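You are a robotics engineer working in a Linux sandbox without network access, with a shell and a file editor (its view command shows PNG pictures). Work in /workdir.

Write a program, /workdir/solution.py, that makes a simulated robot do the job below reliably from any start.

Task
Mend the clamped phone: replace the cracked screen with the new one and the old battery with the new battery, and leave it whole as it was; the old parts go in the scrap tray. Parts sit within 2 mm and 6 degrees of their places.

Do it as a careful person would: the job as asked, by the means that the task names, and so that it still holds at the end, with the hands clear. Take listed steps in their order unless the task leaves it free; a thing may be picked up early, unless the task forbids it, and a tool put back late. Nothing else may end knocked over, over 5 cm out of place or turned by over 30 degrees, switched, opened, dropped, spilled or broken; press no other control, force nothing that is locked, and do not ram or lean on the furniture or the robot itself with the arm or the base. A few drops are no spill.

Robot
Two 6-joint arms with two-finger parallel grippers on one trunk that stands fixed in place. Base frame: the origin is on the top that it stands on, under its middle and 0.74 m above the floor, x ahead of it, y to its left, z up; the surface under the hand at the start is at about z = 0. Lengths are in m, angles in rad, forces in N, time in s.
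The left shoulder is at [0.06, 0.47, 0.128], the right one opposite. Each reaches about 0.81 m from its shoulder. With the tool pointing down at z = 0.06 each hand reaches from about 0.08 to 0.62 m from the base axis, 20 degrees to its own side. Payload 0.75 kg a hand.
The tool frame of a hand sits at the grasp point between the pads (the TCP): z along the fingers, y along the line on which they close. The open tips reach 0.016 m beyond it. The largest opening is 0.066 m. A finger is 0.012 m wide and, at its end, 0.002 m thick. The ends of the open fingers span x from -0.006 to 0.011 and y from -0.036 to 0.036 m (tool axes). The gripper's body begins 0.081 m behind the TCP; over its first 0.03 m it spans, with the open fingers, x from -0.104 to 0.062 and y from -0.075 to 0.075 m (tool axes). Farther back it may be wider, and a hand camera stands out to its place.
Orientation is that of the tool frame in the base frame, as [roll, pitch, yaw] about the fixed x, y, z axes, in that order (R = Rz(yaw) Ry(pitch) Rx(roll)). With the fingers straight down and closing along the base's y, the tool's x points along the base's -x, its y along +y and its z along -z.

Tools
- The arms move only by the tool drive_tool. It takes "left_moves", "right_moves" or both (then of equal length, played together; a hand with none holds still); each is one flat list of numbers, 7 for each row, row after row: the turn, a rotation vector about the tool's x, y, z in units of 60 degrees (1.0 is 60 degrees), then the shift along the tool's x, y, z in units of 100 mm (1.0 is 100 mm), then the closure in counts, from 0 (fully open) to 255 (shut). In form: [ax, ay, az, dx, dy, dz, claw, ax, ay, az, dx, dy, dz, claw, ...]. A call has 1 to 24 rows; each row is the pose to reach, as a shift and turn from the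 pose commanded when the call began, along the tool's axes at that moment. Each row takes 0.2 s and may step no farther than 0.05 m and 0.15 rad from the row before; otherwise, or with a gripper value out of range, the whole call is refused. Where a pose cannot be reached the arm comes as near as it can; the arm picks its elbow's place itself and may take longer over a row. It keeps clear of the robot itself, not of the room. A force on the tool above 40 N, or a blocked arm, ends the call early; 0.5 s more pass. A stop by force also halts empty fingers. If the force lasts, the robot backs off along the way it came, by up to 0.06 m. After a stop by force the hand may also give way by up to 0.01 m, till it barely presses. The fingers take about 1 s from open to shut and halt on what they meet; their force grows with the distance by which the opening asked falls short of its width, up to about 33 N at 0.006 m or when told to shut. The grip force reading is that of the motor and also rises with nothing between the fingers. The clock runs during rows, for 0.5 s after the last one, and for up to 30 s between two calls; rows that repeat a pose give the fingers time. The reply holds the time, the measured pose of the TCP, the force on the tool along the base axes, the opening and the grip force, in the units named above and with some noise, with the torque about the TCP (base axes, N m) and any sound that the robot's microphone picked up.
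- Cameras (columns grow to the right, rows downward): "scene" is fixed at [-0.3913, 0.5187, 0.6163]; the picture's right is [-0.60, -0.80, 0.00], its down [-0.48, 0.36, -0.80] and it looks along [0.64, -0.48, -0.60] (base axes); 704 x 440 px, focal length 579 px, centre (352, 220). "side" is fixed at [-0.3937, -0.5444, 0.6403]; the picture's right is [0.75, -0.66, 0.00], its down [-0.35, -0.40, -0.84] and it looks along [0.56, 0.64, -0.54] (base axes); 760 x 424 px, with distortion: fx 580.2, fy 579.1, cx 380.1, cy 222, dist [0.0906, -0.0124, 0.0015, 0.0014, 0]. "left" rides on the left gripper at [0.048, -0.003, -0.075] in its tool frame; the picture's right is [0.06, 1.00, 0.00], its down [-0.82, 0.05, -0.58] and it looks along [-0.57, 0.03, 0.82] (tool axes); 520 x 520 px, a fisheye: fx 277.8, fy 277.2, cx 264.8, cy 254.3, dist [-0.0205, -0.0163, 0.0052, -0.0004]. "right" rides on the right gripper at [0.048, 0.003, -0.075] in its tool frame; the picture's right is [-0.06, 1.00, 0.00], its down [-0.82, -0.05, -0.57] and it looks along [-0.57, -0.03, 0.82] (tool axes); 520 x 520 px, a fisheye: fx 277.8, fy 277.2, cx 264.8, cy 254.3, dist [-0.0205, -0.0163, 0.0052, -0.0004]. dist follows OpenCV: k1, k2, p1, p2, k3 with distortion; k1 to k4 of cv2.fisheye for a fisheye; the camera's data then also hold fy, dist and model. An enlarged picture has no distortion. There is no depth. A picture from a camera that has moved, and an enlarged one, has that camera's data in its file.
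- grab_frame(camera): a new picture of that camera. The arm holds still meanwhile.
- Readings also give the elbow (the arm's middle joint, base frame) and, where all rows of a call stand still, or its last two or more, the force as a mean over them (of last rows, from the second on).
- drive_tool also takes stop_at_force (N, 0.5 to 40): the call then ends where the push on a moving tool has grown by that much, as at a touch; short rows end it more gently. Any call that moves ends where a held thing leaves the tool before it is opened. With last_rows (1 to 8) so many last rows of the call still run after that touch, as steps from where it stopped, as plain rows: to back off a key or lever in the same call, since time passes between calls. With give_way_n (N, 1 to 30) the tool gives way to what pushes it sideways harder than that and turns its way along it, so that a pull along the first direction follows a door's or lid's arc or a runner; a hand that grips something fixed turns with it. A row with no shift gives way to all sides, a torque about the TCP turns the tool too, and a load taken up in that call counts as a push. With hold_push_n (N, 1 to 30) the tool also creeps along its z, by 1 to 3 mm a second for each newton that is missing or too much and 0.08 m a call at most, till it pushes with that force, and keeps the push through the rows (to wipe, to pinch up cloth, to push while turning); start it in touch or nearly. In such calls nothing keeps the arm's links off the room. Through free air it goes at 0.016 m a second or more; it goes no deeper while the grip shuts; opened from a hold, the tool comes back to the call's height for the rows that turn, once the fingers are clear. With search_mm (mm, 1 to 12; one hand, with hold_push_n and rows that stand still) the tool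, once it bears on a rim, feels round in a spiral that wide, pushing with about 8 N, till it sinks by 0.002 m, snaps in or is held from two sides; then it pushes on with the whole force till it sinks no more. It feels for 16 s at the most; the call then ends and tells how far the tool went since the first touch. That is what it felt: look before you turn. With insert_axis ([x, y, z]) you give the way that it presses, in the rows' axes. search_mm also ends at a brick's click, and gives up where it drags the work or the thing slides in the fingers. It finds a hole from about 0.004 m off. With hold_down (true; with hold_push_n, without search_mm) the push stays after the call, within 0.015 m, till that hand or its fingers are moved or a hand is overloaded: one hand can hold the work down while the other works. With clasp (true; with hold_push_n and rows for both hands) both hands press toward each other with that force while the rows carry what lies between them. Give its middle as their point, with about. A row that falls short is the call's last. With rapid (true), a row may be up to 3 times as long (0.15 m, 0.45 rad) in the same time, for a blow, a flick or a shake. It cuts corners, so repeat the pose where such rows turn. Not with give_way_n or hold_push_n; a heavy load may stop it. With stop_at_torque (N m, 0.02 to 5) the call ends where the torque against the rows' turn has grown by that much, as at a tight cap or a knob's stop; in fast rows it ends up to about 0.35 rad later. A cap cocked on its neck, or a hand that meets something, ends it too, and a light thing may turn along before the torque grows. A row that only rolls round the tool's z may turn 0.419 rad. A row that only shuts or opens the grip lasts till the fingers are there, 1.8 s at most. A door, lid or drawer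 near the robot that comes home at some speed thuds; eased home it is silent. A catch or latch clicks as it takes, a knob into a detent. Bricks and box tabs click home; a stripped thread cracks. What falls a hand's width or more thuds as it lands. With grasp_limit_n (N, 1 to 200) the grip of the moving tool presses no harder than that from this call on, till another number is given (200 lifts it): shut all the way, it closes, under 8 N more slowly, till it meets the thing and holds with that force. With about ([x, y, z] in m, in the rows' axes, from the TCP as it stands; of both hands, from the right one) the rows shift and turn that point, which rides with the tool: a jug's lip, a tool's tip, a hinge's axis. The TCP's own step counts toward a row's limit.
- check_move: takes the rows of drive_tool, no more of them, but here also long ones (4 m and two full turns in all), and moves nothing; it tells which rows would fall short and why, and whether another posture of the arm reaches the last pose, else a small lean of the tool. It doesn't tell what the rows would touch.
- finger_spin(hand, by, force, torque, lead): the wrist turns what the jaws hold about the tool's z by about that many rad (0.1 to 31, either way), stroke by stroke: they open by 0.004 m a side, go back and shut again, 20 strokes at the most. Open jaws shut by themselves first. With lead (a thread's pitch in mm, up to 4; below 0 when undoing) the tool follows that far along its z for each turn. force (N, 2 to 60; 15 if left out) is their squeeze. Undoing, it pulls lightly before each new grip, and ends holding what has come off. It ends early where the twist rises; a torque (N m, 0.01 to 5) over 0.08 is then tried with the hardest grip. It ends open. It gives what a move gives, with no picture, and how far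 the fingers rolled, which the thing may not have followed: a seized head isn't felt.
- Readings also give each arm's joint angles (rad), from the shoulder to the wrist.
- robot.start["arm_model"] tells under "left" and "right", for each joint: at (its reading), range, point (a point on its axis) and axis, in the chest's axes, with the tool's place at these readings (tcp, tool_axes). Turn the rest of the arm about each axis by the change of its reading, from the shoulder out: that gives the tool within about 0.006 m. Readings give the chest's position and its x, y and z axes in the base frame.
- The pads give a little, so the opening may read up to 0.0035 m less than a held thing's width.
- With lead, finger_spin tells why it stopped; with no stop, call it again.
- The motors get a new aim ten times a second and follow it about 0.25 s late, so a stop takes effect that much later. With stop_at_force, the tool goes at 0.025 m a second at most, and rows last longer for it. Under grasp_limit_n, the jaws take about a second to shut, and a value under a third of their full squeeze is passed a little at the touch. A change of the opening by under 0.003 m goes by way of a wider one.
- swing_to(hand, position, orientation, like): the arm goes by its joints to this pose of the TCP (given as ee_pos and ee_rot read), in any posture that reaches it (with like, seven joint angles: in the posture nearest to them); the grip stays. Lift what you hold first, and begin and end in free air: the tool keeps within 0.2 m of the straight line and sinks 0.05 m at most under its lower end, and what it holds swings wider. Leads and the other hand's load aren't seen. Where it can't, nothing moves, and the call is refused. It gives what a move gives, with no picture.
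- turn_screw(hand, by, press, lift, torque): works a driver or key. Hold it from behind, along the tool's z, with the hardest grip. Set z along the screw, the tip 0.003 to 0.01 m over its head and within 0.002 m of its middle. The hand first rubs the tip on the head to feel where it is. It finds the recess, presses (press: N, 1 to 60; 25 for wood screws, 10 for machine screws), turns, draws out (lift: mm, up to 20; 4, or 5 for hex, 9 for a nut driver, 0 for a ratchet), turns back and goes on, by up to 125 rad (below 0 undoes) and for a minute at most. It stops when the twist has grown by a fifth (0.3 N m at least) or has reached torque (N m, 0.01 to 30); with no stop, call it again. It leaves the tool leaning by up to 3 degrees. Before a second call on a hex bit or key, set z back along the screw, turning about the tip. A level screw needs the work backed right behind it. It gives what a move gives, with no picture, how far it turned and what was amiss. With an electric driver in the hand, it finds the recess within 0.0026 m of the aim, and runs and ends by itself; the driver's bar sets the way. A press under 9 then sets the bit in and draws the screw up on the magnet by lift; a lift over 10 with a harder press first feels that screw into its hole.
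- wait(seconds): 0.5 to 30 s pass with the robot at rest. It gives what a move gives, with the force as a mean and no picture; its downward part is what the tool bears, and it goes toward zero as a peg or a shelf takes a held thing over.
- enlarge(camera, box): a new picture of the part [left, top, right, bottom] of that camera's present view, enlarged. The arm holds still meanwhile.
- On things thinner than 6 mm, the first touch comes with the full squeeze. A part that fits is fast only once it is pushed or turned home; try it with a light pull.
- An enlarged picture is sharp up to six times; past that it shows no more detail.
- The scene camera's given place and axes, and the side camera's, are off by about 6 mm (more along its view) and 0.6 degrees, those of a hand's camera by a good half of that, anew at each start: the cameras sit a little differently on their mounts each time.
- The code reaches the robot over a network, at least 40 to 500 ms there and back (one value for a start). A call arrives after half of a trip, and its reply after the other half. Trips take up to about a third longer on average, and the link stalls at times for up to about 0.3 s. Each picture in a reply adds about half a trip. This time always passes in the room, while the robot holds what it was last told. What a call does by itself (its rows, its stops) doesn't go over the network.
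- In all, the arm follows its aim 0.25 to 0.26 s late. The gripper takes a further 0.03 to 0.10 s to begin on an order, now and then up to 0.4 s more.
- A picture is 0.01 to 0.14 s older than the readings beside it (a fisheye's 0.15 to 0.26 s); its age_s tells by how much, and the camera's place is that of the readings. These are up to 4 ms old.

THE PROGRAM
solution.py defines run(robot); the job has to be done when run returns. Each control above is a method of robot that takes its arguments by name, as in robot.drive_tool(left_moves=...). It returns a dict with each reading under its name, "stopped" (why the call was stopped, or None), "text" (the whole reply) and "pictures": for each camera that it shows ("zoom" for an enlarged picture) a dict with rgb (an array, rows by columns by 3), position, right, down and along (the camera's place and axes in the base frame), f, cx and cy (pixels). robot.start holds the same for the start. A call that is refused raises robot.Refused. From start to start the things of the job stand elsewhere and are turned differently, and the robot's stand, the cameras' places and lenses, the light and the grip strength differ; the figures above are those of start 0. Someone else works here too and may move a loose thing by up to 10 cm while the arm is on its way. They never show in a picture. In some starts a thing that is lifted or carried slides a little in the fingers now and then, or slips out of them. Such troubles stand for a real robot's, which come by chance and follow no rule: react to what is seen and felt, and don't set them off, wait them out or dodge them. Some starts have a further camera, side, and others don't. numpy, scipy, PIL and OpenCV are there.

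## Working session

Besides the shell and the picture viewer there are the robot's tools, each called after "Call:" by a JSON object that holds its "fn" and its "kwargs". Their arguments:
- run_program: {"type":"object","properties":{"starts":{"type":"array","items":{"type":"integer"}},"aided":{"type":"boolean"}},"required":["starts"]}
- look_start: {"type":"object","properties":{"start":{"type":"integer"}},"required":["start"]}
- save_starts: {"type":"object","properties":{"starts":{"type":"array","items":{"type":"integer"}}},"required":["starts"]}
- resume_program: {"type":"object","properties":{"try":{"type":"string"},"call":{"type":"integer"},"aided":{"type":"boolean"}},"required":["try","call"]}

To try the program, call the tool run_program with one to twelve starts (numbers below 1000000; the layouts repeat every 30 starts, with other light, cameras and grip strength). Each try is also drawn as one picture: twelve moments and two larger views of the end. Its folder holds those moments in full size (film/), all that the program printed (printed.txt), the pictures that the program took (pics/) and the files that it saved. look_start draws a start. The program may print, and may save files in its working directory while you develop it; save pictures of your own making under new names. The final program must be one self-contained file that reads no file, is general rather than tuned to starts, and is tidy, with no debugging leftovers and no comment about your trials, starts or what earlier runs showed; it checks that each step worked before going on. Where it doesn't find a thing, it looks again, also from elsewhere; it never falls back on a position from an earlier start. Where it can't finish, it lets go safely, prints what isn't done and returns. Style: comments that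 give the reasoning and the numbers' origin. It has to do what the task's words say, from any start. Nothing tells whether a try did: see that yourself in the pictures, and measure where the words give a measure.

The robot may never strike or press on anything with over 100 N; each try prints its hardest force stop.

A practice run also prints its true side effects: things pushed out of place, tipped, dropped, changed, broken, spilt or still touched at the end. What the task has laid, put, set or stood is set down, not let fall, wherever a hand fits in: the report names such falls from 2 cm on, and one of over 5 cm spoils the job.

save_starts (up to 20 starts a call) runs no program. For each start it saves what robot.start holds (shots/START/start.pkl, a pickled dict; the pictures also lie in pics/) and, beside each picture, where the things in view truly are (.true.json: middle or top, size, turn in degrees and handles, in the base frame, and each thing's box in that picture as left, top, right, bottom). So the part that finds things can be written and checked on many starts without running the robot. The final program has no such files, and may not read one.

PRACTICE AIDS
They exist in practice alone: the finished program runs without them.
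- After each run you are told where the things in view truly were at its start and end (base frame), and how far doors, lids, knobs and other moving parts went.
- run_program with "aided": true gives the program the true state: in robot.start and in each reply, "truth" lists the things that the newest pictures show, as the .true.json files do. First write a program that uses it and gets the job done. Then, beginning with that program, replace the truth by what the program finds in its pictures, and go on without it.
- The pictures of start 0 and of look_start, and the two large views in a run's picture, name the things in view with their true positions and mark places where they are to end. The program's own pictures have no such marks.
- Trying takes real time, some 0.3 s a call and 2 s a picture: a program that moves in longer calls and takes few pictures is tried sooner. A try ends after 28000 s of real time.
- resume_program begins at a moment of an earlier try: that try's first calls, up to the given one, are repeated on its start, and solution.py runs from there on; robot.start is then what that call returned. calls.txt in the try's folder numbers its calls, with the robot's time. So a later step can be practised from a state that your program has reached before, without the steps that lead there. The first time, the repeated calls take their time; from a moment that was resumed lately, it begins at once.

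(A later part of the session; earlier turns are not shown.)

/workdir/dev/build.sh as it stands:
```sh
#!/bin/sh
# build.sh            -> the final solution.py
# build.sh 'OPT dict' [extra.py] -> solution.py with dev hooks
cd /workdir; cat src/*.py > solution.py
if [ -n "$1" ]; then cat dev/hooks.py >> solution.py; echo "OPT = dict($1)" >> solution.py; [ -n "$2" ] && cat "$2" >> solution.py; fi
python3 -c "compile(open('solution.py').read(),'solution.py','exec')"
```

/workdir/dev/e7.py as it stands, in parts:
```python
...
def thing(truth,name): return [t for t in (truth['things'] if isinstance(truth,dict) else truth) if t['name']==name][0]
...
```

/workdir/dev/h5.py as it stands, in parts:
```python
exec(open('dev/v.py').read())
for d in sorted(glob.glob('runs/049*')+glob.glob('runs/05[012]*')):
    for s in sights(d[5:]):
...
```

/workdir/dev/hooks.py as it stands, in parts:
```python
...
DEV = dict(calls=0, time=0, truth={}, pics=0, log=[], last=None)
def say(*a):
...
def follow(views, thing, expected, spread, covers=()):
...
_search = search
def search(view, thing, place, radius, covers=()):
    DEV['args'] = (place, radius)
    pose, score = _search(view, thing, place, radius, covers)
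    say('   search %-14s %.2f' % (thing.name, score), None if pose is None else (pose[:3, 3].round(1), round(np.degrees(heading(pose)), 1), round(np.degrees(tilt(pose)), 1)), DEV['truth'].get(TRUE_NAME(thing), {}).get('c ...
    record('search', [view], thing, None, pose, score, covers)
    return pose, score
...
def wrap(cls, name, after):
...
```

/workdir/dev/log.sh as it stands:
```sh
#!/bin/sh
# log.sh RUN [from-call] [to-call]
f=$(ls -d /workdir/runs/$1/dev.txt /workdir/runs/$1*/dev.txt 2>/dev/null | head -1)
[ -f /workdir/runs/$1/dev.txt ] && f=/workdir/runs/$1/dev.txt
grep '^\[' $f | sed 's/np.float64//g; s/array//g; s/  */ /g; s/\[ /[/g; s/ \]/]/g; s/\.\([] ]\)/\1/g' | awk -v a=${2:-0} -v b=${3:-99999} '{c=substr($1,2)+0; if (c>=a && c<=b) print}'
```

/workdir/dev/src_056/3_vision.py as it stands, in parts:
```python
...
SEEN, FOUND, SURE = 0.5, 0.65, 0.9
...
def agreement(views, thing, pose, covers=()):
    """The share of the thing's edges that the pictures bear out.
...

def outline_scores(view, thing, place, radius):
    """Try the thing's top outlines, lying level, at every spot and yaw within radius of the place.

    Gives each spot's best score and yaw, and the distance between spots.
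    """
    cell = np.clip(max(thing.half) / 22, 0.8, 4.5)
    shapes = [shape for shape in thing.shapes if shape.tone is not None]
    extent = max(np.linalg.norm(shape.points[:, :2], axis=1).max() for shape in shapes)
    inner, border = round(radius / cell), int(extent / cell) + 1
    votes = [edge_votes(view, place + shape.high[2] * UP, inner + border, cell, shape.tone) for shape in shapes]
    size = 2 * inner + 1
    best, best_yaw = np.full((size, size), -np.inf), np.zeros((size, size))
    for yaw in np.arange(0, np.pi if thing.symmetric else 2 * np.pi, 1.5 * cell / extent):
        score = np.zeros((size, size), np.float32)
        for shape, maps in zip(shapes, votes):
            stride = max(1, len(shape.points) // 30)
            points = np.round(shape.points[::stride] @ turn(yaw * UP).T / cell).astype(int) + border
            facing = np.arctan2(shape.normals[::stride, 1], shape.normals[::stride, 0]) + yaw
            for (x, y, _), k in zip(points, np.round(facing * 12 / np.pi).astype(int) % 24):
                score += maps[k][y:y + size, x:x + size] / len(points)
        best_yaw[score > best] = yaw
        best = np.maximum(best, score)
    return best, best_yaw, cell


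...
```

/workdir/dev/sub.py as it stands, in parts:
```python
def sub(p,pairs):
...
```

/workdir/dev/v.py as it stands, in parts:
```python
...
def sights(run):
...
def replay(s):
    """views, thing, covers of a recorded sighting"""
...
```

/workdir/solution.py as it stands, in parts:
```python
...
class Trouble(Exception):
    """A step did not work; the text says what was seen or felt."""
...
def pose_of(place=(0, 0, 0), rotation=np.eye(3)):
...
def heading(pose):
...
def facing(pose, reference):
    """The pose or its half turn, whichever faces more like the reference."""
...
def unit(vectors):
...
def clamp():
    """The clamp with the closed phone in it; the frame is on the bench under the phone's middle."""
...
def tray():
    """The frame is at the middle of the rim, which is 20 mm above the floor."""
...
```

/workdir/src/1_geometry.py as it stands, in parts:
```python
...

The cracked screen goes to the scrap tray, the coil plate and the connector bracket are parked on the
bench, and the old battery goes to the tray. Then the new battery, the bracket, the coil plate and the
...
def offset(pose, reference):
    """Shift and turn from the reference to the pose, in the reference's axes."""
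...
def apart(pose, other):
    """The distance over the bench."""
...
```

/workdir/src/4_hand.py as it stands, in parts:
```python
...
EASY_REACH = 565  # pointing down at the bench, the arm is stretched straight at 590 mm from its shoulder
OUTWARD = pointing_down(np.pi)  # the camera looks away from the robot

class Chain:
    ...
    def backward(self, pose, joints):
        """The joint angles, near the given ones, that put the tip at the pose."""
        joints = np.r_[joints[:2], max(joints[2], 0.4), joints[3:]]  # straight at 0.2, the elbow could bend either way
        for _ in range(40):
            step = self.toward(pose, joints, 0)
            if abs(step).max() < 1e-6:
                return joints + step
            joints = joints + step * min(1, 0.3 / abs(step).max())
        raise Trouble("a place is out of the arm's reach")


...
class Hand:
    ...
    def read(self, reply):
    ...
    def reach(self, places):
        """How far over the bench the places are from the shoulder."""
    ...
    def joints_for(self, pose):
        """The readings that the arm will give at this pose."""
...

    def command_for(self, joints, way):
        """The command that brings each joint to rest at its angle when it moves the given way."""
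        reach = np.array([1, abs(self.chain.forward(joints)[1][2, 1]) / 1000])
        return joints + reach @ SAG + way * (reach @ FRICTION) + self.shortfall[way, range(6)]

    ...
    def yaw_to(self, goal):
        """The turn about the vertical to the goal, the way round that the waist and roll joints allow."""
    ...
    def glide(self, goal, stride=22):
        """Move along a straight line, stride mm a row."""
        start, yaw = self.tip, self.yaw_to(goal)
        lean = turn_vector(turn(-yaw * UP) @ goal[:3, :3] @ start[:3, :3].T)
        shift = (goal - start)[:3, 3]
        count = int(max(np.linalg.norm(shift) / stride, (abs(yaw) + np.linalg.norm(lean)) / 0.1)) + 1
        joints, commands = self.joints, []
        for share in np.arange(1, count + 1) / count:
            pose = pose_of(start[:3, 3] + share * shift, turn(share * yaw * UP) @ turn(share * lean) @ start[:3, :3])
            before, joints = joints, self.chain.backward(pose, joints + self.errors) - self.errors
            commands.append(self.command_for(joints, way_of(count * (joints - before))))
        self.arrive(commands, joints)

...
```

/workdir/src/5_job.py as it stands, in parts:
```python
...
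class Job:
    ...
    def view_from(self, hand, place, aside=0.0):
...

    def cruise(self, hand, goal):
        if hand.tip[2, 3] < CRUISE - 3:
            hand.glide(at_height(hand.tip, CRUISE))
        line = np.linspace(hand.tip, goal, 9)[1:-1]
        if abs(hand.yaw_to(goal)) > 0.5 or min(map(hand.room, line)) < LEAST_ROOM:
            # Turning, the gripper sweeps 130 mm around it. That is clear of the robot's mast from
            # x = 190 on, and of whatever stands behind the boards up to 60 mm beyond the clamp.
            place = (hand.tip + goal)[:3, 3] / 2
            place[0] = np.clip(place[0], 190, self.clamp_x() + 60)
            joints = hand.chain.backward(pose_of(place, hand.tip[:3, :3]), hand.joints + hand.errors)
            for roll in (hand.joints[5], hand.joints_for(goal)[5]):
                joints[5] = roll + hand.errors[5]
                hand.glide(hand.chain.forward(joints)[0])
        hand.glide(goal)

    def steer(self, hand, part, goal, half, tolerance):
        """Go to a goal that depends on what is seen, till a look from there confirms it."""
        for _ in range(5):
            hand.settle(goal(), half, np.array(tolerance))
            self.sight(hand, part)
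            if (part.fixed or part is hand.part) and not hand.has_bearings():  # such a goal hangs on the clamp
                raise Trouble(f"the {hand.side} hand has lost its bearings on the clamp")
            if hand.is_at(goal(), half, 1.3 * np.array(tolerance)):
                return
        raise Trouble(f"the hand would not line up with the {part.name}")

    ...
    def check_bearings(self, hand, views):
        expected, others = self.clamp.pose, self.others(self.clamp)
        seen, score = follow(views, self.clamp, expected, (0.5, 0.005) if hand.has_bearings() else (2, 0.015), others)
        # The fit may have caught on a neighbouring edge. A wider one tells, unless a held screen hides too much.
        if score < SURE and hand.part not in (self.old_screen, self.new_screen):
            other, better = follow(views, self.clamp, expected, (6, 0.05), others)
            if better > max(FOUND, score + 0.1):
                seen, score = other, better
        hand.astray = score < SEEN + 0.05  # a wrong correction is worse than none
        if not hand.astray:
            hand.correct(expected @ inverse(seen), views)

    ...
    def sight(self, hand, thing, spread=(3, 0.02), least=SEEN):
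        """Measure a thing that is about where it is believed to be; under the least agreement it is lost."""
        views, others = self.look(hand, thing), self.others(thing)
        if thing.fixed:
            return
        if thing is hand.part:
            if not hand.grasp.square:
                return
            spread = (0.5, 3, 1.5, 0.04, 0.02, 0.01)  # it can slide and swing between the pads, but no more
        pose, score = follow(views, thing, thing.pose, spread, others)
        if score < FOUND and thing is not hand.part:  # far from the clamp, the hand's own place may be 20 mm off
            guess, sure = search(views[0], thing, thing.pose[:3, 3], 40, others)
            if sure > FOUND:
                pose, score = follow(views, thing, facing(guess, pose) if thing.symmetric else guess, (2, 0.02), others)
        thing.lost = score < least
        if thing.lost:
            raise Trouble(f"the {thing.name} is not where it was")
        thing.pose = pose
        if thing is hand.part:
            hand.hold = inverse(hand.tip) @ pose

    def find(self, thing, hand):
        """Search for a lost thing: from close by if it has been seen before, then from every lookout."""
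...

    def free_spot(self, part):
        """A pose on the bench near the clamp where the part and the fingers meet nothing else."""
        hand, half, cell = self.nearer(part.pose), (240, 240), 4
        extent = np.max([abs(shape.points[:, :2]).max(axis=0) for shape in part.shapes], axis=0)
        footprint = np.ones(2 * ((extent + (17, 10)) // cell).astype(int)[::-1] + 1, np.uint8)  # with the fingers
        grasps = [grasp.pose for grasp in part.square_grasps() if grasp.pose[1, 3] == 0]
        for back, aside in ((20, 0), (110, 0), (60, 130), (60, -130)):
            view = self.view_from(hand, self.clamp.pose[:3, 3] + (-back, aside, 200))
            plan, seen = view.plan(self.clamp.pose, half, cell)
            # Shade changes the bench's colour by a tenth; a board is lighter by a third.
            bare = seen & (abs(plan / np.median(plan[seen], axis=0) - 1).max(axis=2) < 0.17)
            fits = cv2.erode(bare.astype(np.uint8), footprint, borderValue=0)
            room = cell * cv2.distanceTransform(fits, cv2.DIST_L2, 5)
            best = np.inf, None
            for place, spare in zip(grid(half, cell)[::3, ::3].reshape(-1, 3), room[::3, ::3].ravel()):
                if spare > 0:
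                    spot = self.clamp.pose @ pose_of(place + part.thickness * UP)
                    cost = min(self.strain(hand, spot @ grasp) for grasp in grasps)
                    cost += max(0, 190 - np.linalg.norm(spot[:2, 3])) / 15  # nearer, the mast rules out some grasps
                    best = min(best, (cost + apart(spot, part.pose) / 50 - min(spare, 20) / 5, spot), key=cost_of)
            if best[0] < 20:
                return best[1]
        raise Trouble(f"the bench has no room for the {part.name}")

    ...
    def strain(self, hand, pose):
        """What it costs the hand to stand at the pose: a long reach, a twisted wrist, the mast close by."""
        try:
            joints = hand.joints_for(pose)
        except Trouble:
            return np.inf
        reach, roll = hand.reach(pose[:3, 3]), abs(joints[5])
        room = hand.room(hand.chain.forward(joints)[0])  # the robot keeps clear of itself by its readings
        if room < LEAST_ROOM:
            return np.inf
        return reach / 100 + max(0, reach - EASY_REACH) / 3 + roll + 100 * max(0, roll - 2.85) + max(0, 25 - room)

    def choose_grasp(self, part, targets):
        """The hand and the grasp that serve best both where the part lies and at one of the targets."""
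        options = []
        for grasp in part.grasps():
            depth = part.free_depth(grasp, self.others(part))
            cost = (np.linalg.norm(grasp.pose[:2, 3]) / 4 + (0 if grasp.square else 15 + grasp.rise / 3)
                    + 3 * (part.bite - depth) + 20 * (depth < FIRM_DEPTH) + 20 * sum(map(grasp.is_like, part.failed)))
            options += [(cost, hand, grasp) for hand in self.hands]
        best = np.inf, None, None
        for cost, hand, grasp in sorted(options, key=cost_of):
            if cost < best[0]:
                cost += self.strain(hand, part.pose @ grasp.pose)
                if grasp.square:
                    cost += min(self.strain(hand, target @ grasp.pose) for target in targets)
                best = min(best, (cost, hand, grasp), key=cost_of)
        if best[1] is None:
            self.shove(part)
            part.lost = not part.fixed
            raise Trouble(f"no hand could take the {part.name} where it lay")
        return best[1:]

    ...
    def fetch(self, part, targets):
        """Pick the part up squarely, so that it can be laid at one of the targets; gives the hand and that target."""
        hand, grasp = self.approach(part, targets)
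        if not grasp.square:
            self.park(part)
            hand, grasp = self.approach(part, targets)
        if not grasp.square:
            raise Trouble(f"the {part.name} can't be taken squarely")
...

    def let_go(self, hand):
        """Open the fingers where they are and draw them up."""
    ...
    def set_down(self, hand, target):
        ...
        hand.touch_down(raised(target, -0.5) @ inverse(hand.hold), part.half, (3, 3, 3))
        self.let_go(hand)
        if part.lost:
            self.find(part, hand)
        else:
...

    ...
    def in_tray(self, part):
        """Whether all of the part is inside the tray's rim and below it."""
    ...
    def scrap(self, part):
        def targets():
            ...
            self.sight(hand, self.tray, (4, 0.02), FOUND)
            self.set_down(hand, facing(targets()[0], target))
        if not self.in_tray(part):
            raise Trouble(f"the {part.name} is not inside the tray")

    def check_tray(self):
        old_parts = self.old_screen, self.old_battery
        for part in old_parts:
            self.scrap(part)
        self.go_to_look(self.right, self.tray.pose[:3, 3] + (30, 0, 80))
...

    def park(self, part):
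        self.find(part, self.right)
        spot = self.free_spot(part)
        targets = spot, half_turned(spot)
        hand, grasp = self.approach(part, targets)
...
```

```bash
cd /workdir; python3 - <<'E'
exec(open('/workdir/dev/sub.py').read())
sub('src/3_vision.py',[('''def outline_scores(view, thing, place, radius):
    """Try the thing's top outlines, lying level, at every spot and yaw within radius of the place.
''','''def outline_scores(view, thing, place, radius, span):
    """Try the thing's top outlines, lying level, at every spot within radius of the place and yaw within the span.
'''),
('''np.arange(0, np.pi if thing.symmetric else 2 * np.pi, 1.5 * cell / extent):''','''np.arange(*span, 1.5 * cell / extent):'''),
('''def search(view, thing, place, radius, covers=()):
    """The thing's likeliest pose within radius of the place in this view, and its agreement."""
    scores, yaws, cell = outline_scores(view, thing, place, radius)
''','''def search(view, thing, place, radius, covers, yaw=None):
    """The thing's likeliest pose within radius of the place, at about this yaw if one is given, and its agreement."""
    span = (0, np.pi if thing.symmetric else 2 * np.pi) if yaw is None else (yaw - 0.1, yaw + 0.11)
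    scores, yaws, cell = outline_scores(view, thing, place, radius, span)
''')])
sub('src/4_hand.py',[('''    def command_for(self, joints, way):''','''    def within_reach(self, pose):
        """The pose, drawn toward the shoulder if the elbow would be all but straight there."""
        inward = unit((self.chain.points[0] - pose[:3, 3]) * (1, 1, 0))
        for nearer in (pose_of(pull * inward) @ pose for pull in range(0, 20, 2)):
            with suppress(Trouble):
                if self.bend(self.joints_for(nearer)) > LEAST_BEND:
                    return nearer
        return pose

    def bend(self, joints):
        """The elbow's angle at these readings: as read or as it truly is, whichever is nearer to straight (0.2)."""
        return joints[2] + min(0, self.errors[2])

    def command_for(self, joints, way):'''),
('''        start, yaw = self.tip, self.yaw_to(goal)
''','''        goal = self.within_reach(goal)
        start, yaw = self.tip, self.yaw_to(goal)
'''),
('''max(joints[2], 0.4), joints[3:]]  # straight at 0.2, the elbow could bend either way''','''max(joints[2], LEAST_BEND), joints[3:]]'''),
('''OUTWARD =''','''LEAST_BEND = 0.45  # the elbow is straight at 0.2, and from near there it could bend either way
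OUTWARD =''')])
sub('src/5_job.py',[('''    def cruise(self, hand, goal):
''','''    def cruise(self, hand, goal):
        goal = hand.within_reach(goal)
'''),
('''        raise Trouble(f"the hand would not line up''','''        part.lost = not part.fixed
        raise Trouble(f"the hand would not line up'''),
('''        if score < FOUND and thing is not hand.part:  # far from the clamp, the hand's own place may be 20 mm off
            guess, sure = search(views[0], thing, thing.pose[:3, 3], 40, others)
            if sure > FOUND:
                pose, score = follow(views, thing, facing(guess, pose) if thing.symmetric else guess, (2, 0.02), others)
''','''        # Far from the clamp, the hand's own place may be 20 mm off, but not its heading.
        if score < FOUND and thing is not hand.part:
            guess, sure = search(views[0], thing, thing.pose[:3, 3], 40, others, heading(thing.pose))
            if sure > FOUND:
                pose, score = follow(views, thing, guess, (2, 0.02), others)
'''),
('''    def free_spot(self, part):
        """A pose on the bench near the clamp where the part and the fingers meet nothing else."""
        hand, half, cell = self.nearer(part.pose), (240, 240), 4
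''','''    def free_spot(self, part, hands):
        """A pose on the bench near the clamp, in reach of the hands, where part and fingers meet nothing else."""
        half, cell = (240, 240), 4
'''),
('''self.view_from(hand, self.clamp.pose[:3, 3] + (-back, aside, 200))''','''self.view_from(self.nearer(part.pose), self.clamp.pose[:3, 3] + (-back, aside, 200))'''),
('''                    cost = min(self.strain(hand, spot @ grasp) for grasp in grasps)
''','''                    cost = max(min(self.strain(hand, spot @ grasp) for grasp in grasps) for hand in hands)
'''),
('''a long reach, a twisted wrist, the mast close by."""''','''a long reach, a twisted wrist, the mast close by."""'''),
('''        return reach / 100 + max(0, reach - EASY_REACH) / 3 + roll + 100 * max(0, roll - 2.85) + max(0, 25 - room)
''','''        stretch = max(0, 0.78 - hand.bend(joints))  # under 0.6 the elbow's friction makes fine steps scatter
        return reach / 100 + 60 * stretch + roll + 100 * max(0, roll - 2.85) + max(0, 25 - room)
'''),
('''        if not grasp.square:
            self.park(part)
''','''        if not grasp.square:  # it lies awkwardly, or the hand that reaches it doesn't reach the targets well
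            self.park(part, targets)
'''),
('''    def park(self, part):
        self.find(part, self.right)
        spot = self.free_spot(part)
''','''    def park(self, part, bound_for=()):
        """Lay the part on the bare bench, where the hand that is to take it on to these poses can get it."""
        self.find(part, self.right)
        spot = self.free_spot(part, {self.nearer(pose) for pose in (part.pose, *bound_for)})
'''),
('''        self.let_go(hand)
        if part.lost:
            self.find''','''        if (hand.tip @ hand.hold - target)[2, 3] > 10:
            raise Trouble(f"the {part.name} has come down on something else")
        self.let_go(hand)
        if part.lost:
            self.find'''),
('''            self.set_down(hand, facing(targets()[0], target))
        if not self.in_tray(part):
            raise Trouble(f"the {part.name} is not inside the tray")
''','''            try:
                self.set_down(hand, facing(targets()[0], target))
                if not self.in_tray(part):
                    raise Trouble(f"the {part.name} is not inside the tray")
            except Trouble:
                self.tray.lost = part.lost = True  # the part hid much of the tray, so both may be misjudged
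                raise
'''),
('''old_parts = self.old_screen, self.old_battery''','''old_parts = self.old_battery, self.old_screen  # the upper one first''')])
sub('dev/hooks.py',[('''def search(view, thing, place, radius, covers=()):
    DEV['args'] = (place, radius)
    pose, score = _search(view, thing, place, radius, covers)''','''def search(view, thing, place, radius, covers=(), yaw=None):
    DEV['args'] = (place, radius)
    pose, score = _search(view, thing, place, radius, covers, yaw)''')])
E
dev/build.sh; awk 'length>120' solution.py; cat dev/v.py; cat dev/h6.py | head -30
```

```text
import sys,glob,json,pickle,time; sys.path.insert(0,'/workdir/dev')
from mont import mont
from plot import panel,save
for f in sorted(glob.glob('/workdir/src/*.py')): exec(compile(open(f).read(),f,'exec'))
np.set_printoptions(precision=2,suppress=True,linewidth=170)
def load(f):
    f=f.replace('.png','').replace('.json','')
    p=json.load(open(f+'.json')); p['rgb']=cv2.imread(f+'.png')[:,:,::-1].copy(); p['file']=f
    for k in ('position','right','down','along','dist'):
        if k in p: p[k]=np.array(p[k],float)
    return p
def draw(view,items,scale=1,gamma=0.7):
    im=cv2.resize((255*(view.light[:,:,::-1])**(gamma/2.2)*np.where(view.clear,1,.75)[...,None]).astype(np.uint8),None,fx=scale,fy=scale,interpolation=cv2.INTER_CUBIC)
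    for thing,pose,*cov in items:
        e=Edges(view,thing,pose,cov[0] if cov else ()).seek(2)
        for a,m,w in zip(e.pixels,e.misses(pose),e.strength):
            cv2.circle(im,tuple(int(round(v*16)) for v in (a+.5)*scale-.5),14,(0,255,0) if abs(m)<1.2 and w>.2 else (0,0,255),-1,cv2.LINE_AA,4)
    return im
def truth(s):
    seen={}
    for f in glob.glob('/workdir/shots/%d/pics/*.true.json'%(s%30)):
        for t in json.load(open(f))['things']:
            if 'centre' in t: seen[t['name']+('' if t['name']!='parts board' else str(t['size'][0]))]=t
    return seen
def all_things(inside=True):
    ts=[Thing("clamp",clamp().solids+(inside_shapes() if inside else []),(40,98),symmetric=True),tray(),screen("cracked screen",False),screen("new screen",True),battery("old battery",False),battery("new battery",True),coil(),bracket()]
    return {t.name:t for t in ts}
_index={}
def sights(run):
    run=glob.glob('/workdir/runs/'+run+'*')[0]
    L=pickle.load(open(run+'/log.pkl','rb'))['sights']
    _index[run]=[(f,json.load(open(f))) for f in sorted(glob.glob(run+'/pics/*.json')) if 'true' not in f]
    for s in L: s['run']=run
    return L
def replay(s):
    """views, thing, covers of a recorded sighting"""
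    views=[]
    for pose,key,blank in zip(s['poses'],s['keys'],s['blanks']):
        c=[f for f,j in _index[s['run']] if np.allclose(j['position'],key[0],atol=2e-4) and abs(j['f']-key[1])<.2]
        ps=[load(f) for f in c]; p=min(ps,key=lambda p:abs(float(p['rgb'][::16,::16].sum())-key[3]))
        v=View(p,pose); v.file=p['file']
        if blank: v.blank_fingers(pose@blank[0],blank[1])
        views.append(v)
    T=all_things(s['inside']); covers=[]; T['clamp'].fixed=s['call']>20
    for n,p in s['covers']: T[n].pose=p; covers.append(T[n])
    return views,T[s['name']],covers
def deg(e): return '%s %s' % (np.round(e[:3], 2), np.round(np.degrees(e[3:]), 1))
exec(open('dev/v.py').read())
class R: pass
worst=0
for f in sorted(glob.glob('shots/*/start.pkl')):
    r=R(); r.start=pickle.load(open(f,'rb')); job=Job(r)
    for h in job.hands:
        tcp=pose_of(1000*np.array(r.start[h.side+'_ee_pos']),Rotation.from_euler('xyz',r.start[h.side+'_ee_rot']).as_matrix())@TCP_TO_TIP
        e=offset(h.tip,tcp); g=h.viewpoint(h.tip[:3,3]); j=h.joints_for(g)
        if np.linalg.norm(e[:3])>0.02 or apart(g,h.tip)>1: print(f,h.side,deg(e),(g-h.tip)[:3,3],h.joints,j)
```

```bash
cd /workdir; cat > dev/k3.py <<'E'
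exec(open('dev/v.py').read())
import os
n=0
for run in sorted(glob.glob('runs/0[56]*'))+sorted(glob.glob('runs/049*')):
    if not os.path.exists(run+'/log.pkl'): continue
    try: L=sights(os.path.basename(run))
    except Exception as e: continue
    for a,s in zip(L,L[1:]):
        if s['kind']=='search' and s.get('args') and s['args'][1]==40 and s['score']>0.65 and a['kind']=='follow' and a['name']==s['name']:
            if '060_start94' in run and s['call']>90 and s['name']!='scrap tray': continue
            try: views,thing,covers=replay(s)
            except Exception as e: print('skip',run,e); continue
            pose,score=search(views[0],thing,s['args'][0],40,covers,heading(a['expected']))
            d=lambda p: None if p is None else (offset(facing(p,a['expected']),a['expected'])[:3].round().tolist(),round(np.degrees(offset(facing(p,a['expected']),a['expected'])[5])))
            print(run[5:],s['call'],s['name'],'follow %.2f'%a['score'],'| old %.2f'%s['score'],d(s['pose']),'| new %.2f'%score,d(pose),flush=True)
E
timeout 500 python3 dev/k3.py 2>&1 | tail -50
```

```text
052_start61 631 coil plate follow 0.48 | old 0.71 ([0.0, 0.0, 1.0], -88) | new 0.55 ([0.0, 0.0, 1.0], 3)
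052_start61 1138 bracket follow 0.40 | old 0.66 ([-4.0, 9.0, -0.0], 21) | new 0.59 ([14.0, 3.0, -3.0], -7)
052_start61 1361 bracket follow 0.20 | old 0.66 ([6.0, 14.0, 5.0], -56) | new 0.49 ([-17.0, 3.0, -1.0], -2)
052_start61 1381 bracket follow 0.20 | old 0.89 ([31.0, 7.0, 15.0], -1) | new 0.93 ([37.0, 5.0, 6.0], -1)
052_start61 1386 bracket follow 0.37 | old 0.90 ([-29.0, -5.0, -22.0], -1) | new 0.93 ([-29.0, -5.0, -20.0], 0)
052_start61 1420 bracket follow 0.20 | old 0.67 ([-3.0, -14.0, -2.0], 0) | new 0.74 ([-8.0, 33.0, 6.0], 0)
052_start61 1509 bracket follow 0.59 | old 0.73 ([3.0, 3.0, 0.0], 9) | new 0.53 ([15.0, -30.0, 8.0], 1)
052_start63 215 coil plate follow 0.61 | old 0.69 ([15.0, -21.0, -6.0], 0) | new 0.83 ([0.0, -0.0, 0.0], 0)
052_start66 903 bracket follow 0.41 | old 0.80 ([34.0, -22.0, 3.0], -83) | new 0.54 ([7.0, -1.0, -0.0], 5)
055_start70 105 cracked screen follow 0.42 | old 0.86 ([22.0, 9.0, 0.0], -1) | new 0.86 ([22.0, 9.0, 0.0], -1)
055_start70 131 scrap tray follow 0.54 | old 1.00 ([-25.0, 2.0, 6.0], 0) | new 1.00 ([-25.0, 3.0, 6.0], 0)
056_start72 432 coil plate follow 0.63 | old 0.73 ([0.0, 1.0, 2.0], 0) | new 0.73 ([0.0, 1.0, 2.0], 0)
056_start72 449 coil plate follow 0.57 | old 0.80 ([0.0, -0.0, 1.0], 1) | new 0.80 ([0.0, -0.0, 0.0], 0)
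056_start72 532 coil plate follow 0.60 | old 0.72 ([-0.0, 1.0, 1.0], -2) | new 0.73 ([-0.0, 1.0, 1.0], -1)
056_start80 86 scrap tray follow 0.44 | old 0.85 ([12.0, 7.0, 8.0], 0) | new 0.86 ([12.0, 7.0, 8.0], 0)
056_start80 504 cracked screen follow 0.64 | old 0.67 ([-1.0, -3.0, 1.0], 0) | new 0.67 ([-1.0, -3.0, 1.0], 0)
060_start94 81 scrap tray follow 0.46 | old 1.00 ([-32.0, -40.0, -2.0], -89) | new 0.80 ([-19.0, -6.0, 5.0], 0)
060_start94 542 scrap tray follow 0.39 | old 0.78 ([-24.0, 19.0, 5.0], 88) | new 0.33 ([-43.0, 22.0, -1.0], -2)
060_start96 480 cracked screen follow 0.65 | old 0.68 ([0.0, 3.0, 1.0], 0) | new 0.68 ([0.0, 3.0, 1.0], 0)
```

```bash
cd /workdir; ls runs/060_start94/state1_* runs/060_start89/state6_*; a=$(ls runs/060_start94/state1_* | sed 's/.*state1_//; s/.pkl//' | sort -n | head -1); b=$(ls runs/060_start89/state6_* | sed 's/.*state6_//; s/.pkl//' | sort -n | head -1); echo $a $b; dev/build.sh "draw=1,draw_below=0.8,auto=['060_start94/state1_$a','060_start89/state6_$b']"
```

```text
runs/060_start89/state6_218.pkl
runs/060_start89/state6_346.pkl
runs/060_start94/state1_142.pkl
runs/060_start94/state1_181.pkl
runs/060_start94/state1_231.pkl
runs/060_start94/state1_282.pkl
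runs/060_start94/state1_324.pkl
runs/060_start94/state1_361.pkl
runs/060_start94/state1_41.pkl
runs/060_start94/state1_415.pkl
runs/060_start94/state1_99.pkl
41 218
```

Call:
{"fn": "resume_program", "kwargs": {"try": "060_start94", "call": 41, "aided": true}}

```text
start 94: the program ran to its end; ended at 133 s after 47 calls; force stops 0; side effects: none; picture: runs/061_start94/film.png
truly, at the start (base frame, m): new battery middle [0.347, 0.314, 0.014], turned -101.0 degrees; new screen middle [0.202, 0.262, 0.006], turned 168.0 degrees; cracked screen middle [0.293, 0.06, 0.027], turned -90.0 degrees; scrap top [0.318, -0.185, 0.004], turned -90.0 degrees; scrap tray middle [0.318, -0.185, 0.012], turned -90.0 degrees; parts board middle [0.433, 0.06, 0.006], turned -90.0 degrees; parts board middle [0.307, 0.323, 0.006], turned -101.0 degrees; leaflet middle [0.608, 0.116, 0.133], turned -91.0 degrees; earpiece middle [0.325, 0.57, 0.007], turned -90.0 degrees; key mat middle [0.261, 0.575, 0.015], turned -90.0 degrees
truly, at the end (base frame, m): new battery middle [0.347, 0.314, 0.014], turned -101.0 degrees; connector bracket middle [0.293, 0.095, 0.025], turned -90.0 degrees; coil plate middle [0.293, 0.049, 0.025], turned -90.0 degrees; new screen middle [0.202, 0.262, 0.006], turned 168.0 degrees; cracked screen middle [0.301, -0.191, 0.007], turned -90.0 degrees; old battery middle [0.293, 0.055, 0.023], turned -90.0 degrees; scrap top [0.318, -0.185, 0.004], turned -90.0 degrees; parts board middle [0.307, 0.323, 0.006], turned -101.0 degrees; scrap tray middle [0.318, -0.185, 0.012], turned -90.0 degrees; key mat middle [0.261, 0.575, 0.015], turned -90.0 degrees; earpiece middle [0.325, 0.57, 0.007], turned -90.0 degrees;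 parts board middle [0.323, 0.615, 0.006], turned -90.0 degrees; front shell middle [0.386, 0.615, 0.011], turned -90.0 degrees; parts board middle [0.433, 0.06, 0.006], turned -90.0 degrees; display window middle [0.325, 0.655, 0.013], turned -90.0 degrees; small display middle [0.261, 0.66, 0.014], turned -90.0 degrees
/workdir/runs/060_start94/state1_41.pkl 0.014508948132085584
The phone is mended.
88 END cpu 4
```

Call:
{"fn": "resume_program", "kwargs": {"try": "060_start89", "call": 218, "aided": true}}

```text
start 89: the program ran to its end; ended at 408 s after 79 calls; force stops 0; side effects: none; picture: runs/062_start89/film.png
truly, at the start (base frame, m): new battery middle [0.415, 0.212, 0.014], turned -106.0 degrees; new screen middle [0.125, 0.03, 0.003], turned -121.0 degrees; cracked screen middle [0.293, -0.04, 0.027], turned -90.0 degrees; scrap top [0.318, -0.285, 0.004], turned -90.0 degrees; parts board middle [0.375, 0.224, 0.006], turned -106.0 degrees; scrap tray middle [0.318, -0.285, 0.012], turned -90.0 degrees; parts board middle [0.433, -0.04, 0.006], turned -90.0 degrees; leaflet middle [0.622, -0.015, 0.133], turned -87.0 degrees; earpiece middle [0.325, 0.47, 0.007], turned -90.0 degrees; key mat middle [0.261, 0.475, 0.015], turned -90.0 degrees
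truly, at the end (base frame, m): new battery middle [0.293, -0.045, 0.023], turned -90.0 degrees; connector bracket middle [0.196, -0.027, 0.002], turned -90.0 degrees; coil plate middle [0.197, -0.099, 0.002], turned -90.0 degrees; new screen middle [0.125, 0.03, 0.003], turned -121.0 degrees; cracked screen middle [0.297, -0.285, 0.007], turned -89.0 degrees; old battery middle [0.352, -0.277, 0.006], turned -90.0 degrees; scrap top [0.318, -0.285, 0.004], turned -90.0 degrees; scrap tray middle [0.318, -0.285, 0.012], turned -90.0 degrees; key mat middle [0.261, 0.475, 0.015], turned -90.0 degrees; earpiece middle [0.325, 0.47, 0.007], turned -90.0 degrees; parts board middle [0.375, 0.224, 0.006], turned -106.0 degrees; parts board middle [0.323, 0.515, 0.006], turned -90.0 degrees; front shell middle [0.386, 0.515, 0.011], turned -90.0 degrees; display window middle [0.325, 0.555, 0.013], turned -90.0 degrees; small display middle [0.261, 0.56, 0.014], turned -90.0 degrees; parts board middle [0.433, -0.04, 0.006], turned -90.0 degrees
/workdir/runs/060_start89/state6_218.pkl 0.01113309316455512
The phone is mended.
297 END cpu 4
```

```bash
cd /workdir; dev/log.sh 061_start94 | grep -v 'follow clamp' | cut -c1-150 | tail -16;  dev/log.sh 062_start89 | grep -v 'follow \|hold' | cut -c1-130 | head -70
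```

```text
[74 110.3] follow scrap tray 0.57 moved [-15.93 -6.68 2.4] [-0.3 0.7 -1.1] in clamp [-40.53 238.74 25.81] [-0.7 0.8 -1]
[74 110.3] search scrap tray 0.86 (([331.7, -178.2, 28.6]), (179.4), (1.2)) [0.318, -0.185, 0.012]
[74 110.3] follow scrap tray 0.88 moved [0.17 0 0.15] [0.1 0 -0.1] in clamp [-43.19 245.84 28.74] [-1.1 0 -0.2]
[75 113.0] glide right [310 -202 41] j6 -0.77 [0.57 -0.38 -0.07] [-0 0.2 0.1]
[78 114.2] follow cracked screen 0.91 moved [-0.06 0.08 -0.09] [-0 -0.2 0] in clamp [-22.68 246.03 46.19] [-0.9 -0.2 -0.2]
[78 114.2] hold [-0.26 -0.55 4.39] [-0.2 -0.5 0.1]
[79 117.0] glide right [310 -202 15] j6 -0.77 [-0.64 -1.69 0.39] [0.2 -0 -0.1]
[80 118.6] touch right 1 [0.37 -0.63 0.06] [0.1 -0 0]
[81 119.8] open right 65.6 -> 65.8 0.1
[82 122.5] glide right [310 -203 50] j6 -0.76 [-0.31 -0.11 0.32] [-0.1 -0.1 0.3]
[85 123.6] follow cracked screen 0.90 moved [0.3 0.64 -0.18] [0.9 -0.5 0.1] in clamp [-22.52 246.51 13.19] [-0.3 -0.3 -0.1]
[85 123.6] errors [([34., 34., -61., -37., -2., 33]), ([19., -22., 43., -68., -55., -56])] shortfall [[[0.0, 0.4, 0.0, 0.0, -0.2, 0.0], [-0.1, -0.3, 0
[86 126.7] glide right [295 -271 115] j6 -0.76 [-2.3 0.2 -0.19] [0.1 -0 -0.4]
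[87 130.7] glide right [291 -268 115] j6 0.49 [-0.2 -0.09 0.13] [-0 -0.1 0.2]
[88 133.2] glide right [280 -340 180] j6 0.49 [1.48 -0.75 0.68] [-0 0.1 -0]
[88 133.2] END cpu 4
[218 0.0] ==== STEP 6 put in the new battery
[218 0.0] off_seat 291.65
[218 0.0] grasp new battery left square at [0 0] width 34.0 rise 0.0 depth 4.0
[219 300.8] glide right [316 -313 115] j6 -0.96 [1.85 -0.69 2.53] [-0.1 -0 0.3]
[220 305.4] glide right [312 -309 115] j6 0.55 [1.67 -0.14 0.82] [0.1 0.3 -0.4]
[221 307.5] glide right [280 -340 180] j6 0.56 [0.52 -0 2] [0.1 0.1 -0.1]
[222 310.1] glide left [347 272 112] j6 0.52 [0.89 -0.76 -1.21] [0.1 -0.1 0.1]
[223 314.5] glide left [350 268 112] j6 1.99 [1.11 -0.36 0.6] [0 0.1 0.2]
[224 317.1] glide left [414 201 45] j6 1.99 [-2.17 -1.08 -0.98] [0.1 0.2 -0]
[225 318.5] open left 40.0 -> 39.9 0.0
[228 319.6] grasp new battery left square at [0 0] width 34.0 rise 0.0 depth 4.0
[229 321.6] glide left [416 202 25] j6 1.97 [-0.2 2.22 -0.63] [-0.1 -0 0.1]
[235 327.8] settle left 3 [0.53 -0.28 -0.1] [0.1 -0 -0]
[241 333.9] touch left 3 [0.77 -1.85 -1.17] [0.3 0.1 -0.1]
[246 338.6] touch left 2 [0.05 0.31 0.47] [-0.1 0 -0.1]
[250 341.2] open left 0 -> 32.6 28.0
[251 344.9] glide left [415 202 45] j6 1.96 [1.92 -0.83 -0.43] [0.2 0.1 -0.2]
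[256 351.5] glide left [295 -57 42] j6 2.74 [1.59 -0.49 -0.21] [0.1 0.4 0.1]
[264 360.6] settle left 4 [0.21 -0.14 -0.66] [0 0.4 -0.1]
[277 378.1] settle left 10 [1.85 -0.19 -1.89] [0.1 0.5 -0]
[282 382.8] settle left 2 [0.23 0.23 0.43] [0.1 0.1 0.1]
[288 389.1] push 3 tip [-0.04 -11.93 21.22] [[3.5, -8.1, 10.2] 32.599999999999994
[289 390.3] open left 40.0 -> 39.2 0.1
[290 392.5] glide left [297 -56 50] j6 2.74 [0.78 -0.31 -2.67] [0.2 0.3 -0]
[293 393.5] off_seat 0.42
[293 393.5] errors [([1., -17., 29., 6., -41., -37]), ([-31., 8., -27., 78., 21., -7])] shortfall [[[0.3, -0.9, 3.3, 0.1, -0.0, 0.
[294 397.6] glide left [290 141 116] j6 2.75 [0.06 2.7 0.63] [-0.1 -0.2 0.1]
[296 404.2] glide left [285 147 116] j6 0.53 [-0.08 -0.31 1.02] [0.2 -0 -0.1]
[297 407.6] glide left [280 340 180] j6 0.53 [1.62 0.04 2.4] [-0.2 0.3 0.1]
[297 407.6] END cpu 4
```

```bash
cd /workdir; ls runs/060_start88/state6_* runs/060_start95/state6_* runs/056_start82/state6_*; cat > dev/k4.py <<'E'

_strain = Job.strain
def strain(self, hand, pose):
    return _strain(self, hand, pose) + 20 * (hand.side == 'left' and pose[2, 3] < 24 and apart(pose, self.clamp.pose) < 30)
Job.strain = strain
wrap(Job, 'free_spot', lambda j, n, out, *a: say('  SPOT', out[:3, 3].round(), [h.side for h in a[1]], [round(h.reach(out[:3, 3])) for h in j.hands]))
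E
dev/build.sh "draw=1,draw_below=0.8,auto=['060_start89/state6_218']+[f[14:-4] for f in __import__('glob').glob('/workdir/runs/060_start[89][85]/state6_*')+__import__('glob').glob('/workdir/runs/056_start82/state6_*')]" dev/k4.py
```

```text
runs/056_start82/state6_212.pkl
runs/060_start88/state6_262.pkl
runs/060_start95/state6_207.pkl
```

Call:
{"fn": "resume_program", "kwargs": {"try": "060_start89", "call": 218, "aided": true}}

```text
start 89: the program ran to its end; ended at 415 s after 84 calls; force stops 0; side effects: none; picture: runs/063_start89/film.png
truly, at the start (base frame, m): new battery middle [0.415, 0.212, 0.014], turned -106.0 degrees; new screen middle [0.125, 0.03, 0.003], turned -121.0 degrees; cracked screen middle [0.293, -0.04, 0.027], turned -90.0 degrees; scrap top [0.318, -0.285, 0.004], turned -90.0 degrees; parts board middle [0.375, 0.224, 0.006], turned -106.0 degrees; scrap tray middle [0.318, -0.285, 0.012], turned -90.0 degrees; parts board middle [0.433, -0.04, 0.006], turned -90.0 degrees; leaflet middle [0.622, -0.015, 0.133], turned -87.0 degrees; earpiece middle [0.325, 0.47, 0.007], turned -90.0 degrees; key mat middle [0.261, 0.475, 0.015], turned -90.0 degrees
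truly, at the end (base frame, m): new battery middle [0.293, -0.044, 0.023], turned -90.0 degrees; connector bracket middle [0.196, -0.027, 0.002], turned -90.0 degrees; coil plate middle [0.197, -0.099, 0.002], turned -90.0 degrees; new screen middle [0.125, 0.03, 0.003], turned -121.0 degrees; cracked screen middle [0.297, -0.285, 0.007], turned -89.0 degrees; old battery middle [0.352, -0.277, 0.006], turned -90.0 degrees; scrap top [0.318, -0.285, 0.004], turned -90.0 degrees; scrap tray middle [0.318, -0.285, 0.012], turned -90.0 degrees; key mat middle [0.261, 0.475, 0.015], turned -90.0 degrees; earpiece middle [0.325, 0.47, 0.007], turned -90.0 degrees; parts board middle [0.375, 0.224, 0.006], turned -106.0 degrees; parts board middle [0.323, 0.515, 0.006], turned -90.0 degrees; front shell middle [0.386, 0.515, 0.011], turned -90.0 degrees; display window middle [0.325, 0.555, 0.013], turned -90.0 degrees; small display middle [0.261, 0.56, 0.014], turned -90.0 degrees; parts board middle [0.433, -0.04, 0.006], turned -90.0 degrees
/workdir/runs/060_start89/state6_218.pkl 0.01113309316455512
The phone is mended.
302 END cpu 4
```

```bash
cd /workdir; dev/log.sh 063_start89 | grep -v 'follow \|hold\|glide\|open' | cut -c1-130 | head -40
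```

```text
[218 0.0] ==== STEP 6 put in the new battery
[218 0.0] off_seat 291.65
[218 0.0] grasp new battery left square at [0 0] width 34.0 rise 0.0 depth 4.0
[228 319.5] grasp new battery left square at [0 0] width 34.0 rise 0.0 depth 4.0
[237 331.3] settle left 5 [-0.04 -0.27 -0.71] [-0.1 0.1 -0.2]
[242 335.9] touch left 2 [0.3 -0.57 0.44] [0 0.1 -0.1]
[256 352.2] settle left 1 [0.74 -0.14 -0.12] [0 0.2 0]
[269 369.6] settle left 10 [1.45 -0.75 -0.84] [0.2 0.4 0.1]
[276 377.5] settle left 4 [0.2 0.13 0.61] [-0.1 -0.1 -0]
[285 388.1] settle left 5 [-0.41 0.03 0.53] [0 -0 0.1]
[292 395.7] push 3 tip [0.07 -11.68 21.28] [[-1.1, 2.7, 4.7] 32.599999999999994
[298 401.2] off_seat 0.51
[298 401.2] errors [([1., -17., 29., 6., -41., -37]), ([-31., 7., -25., 78., 20., -9])] shortfall [[[0.3, -0.9, 3.3, 0.1, -0.0, 0.
[302 415.1] END cpu 4
```

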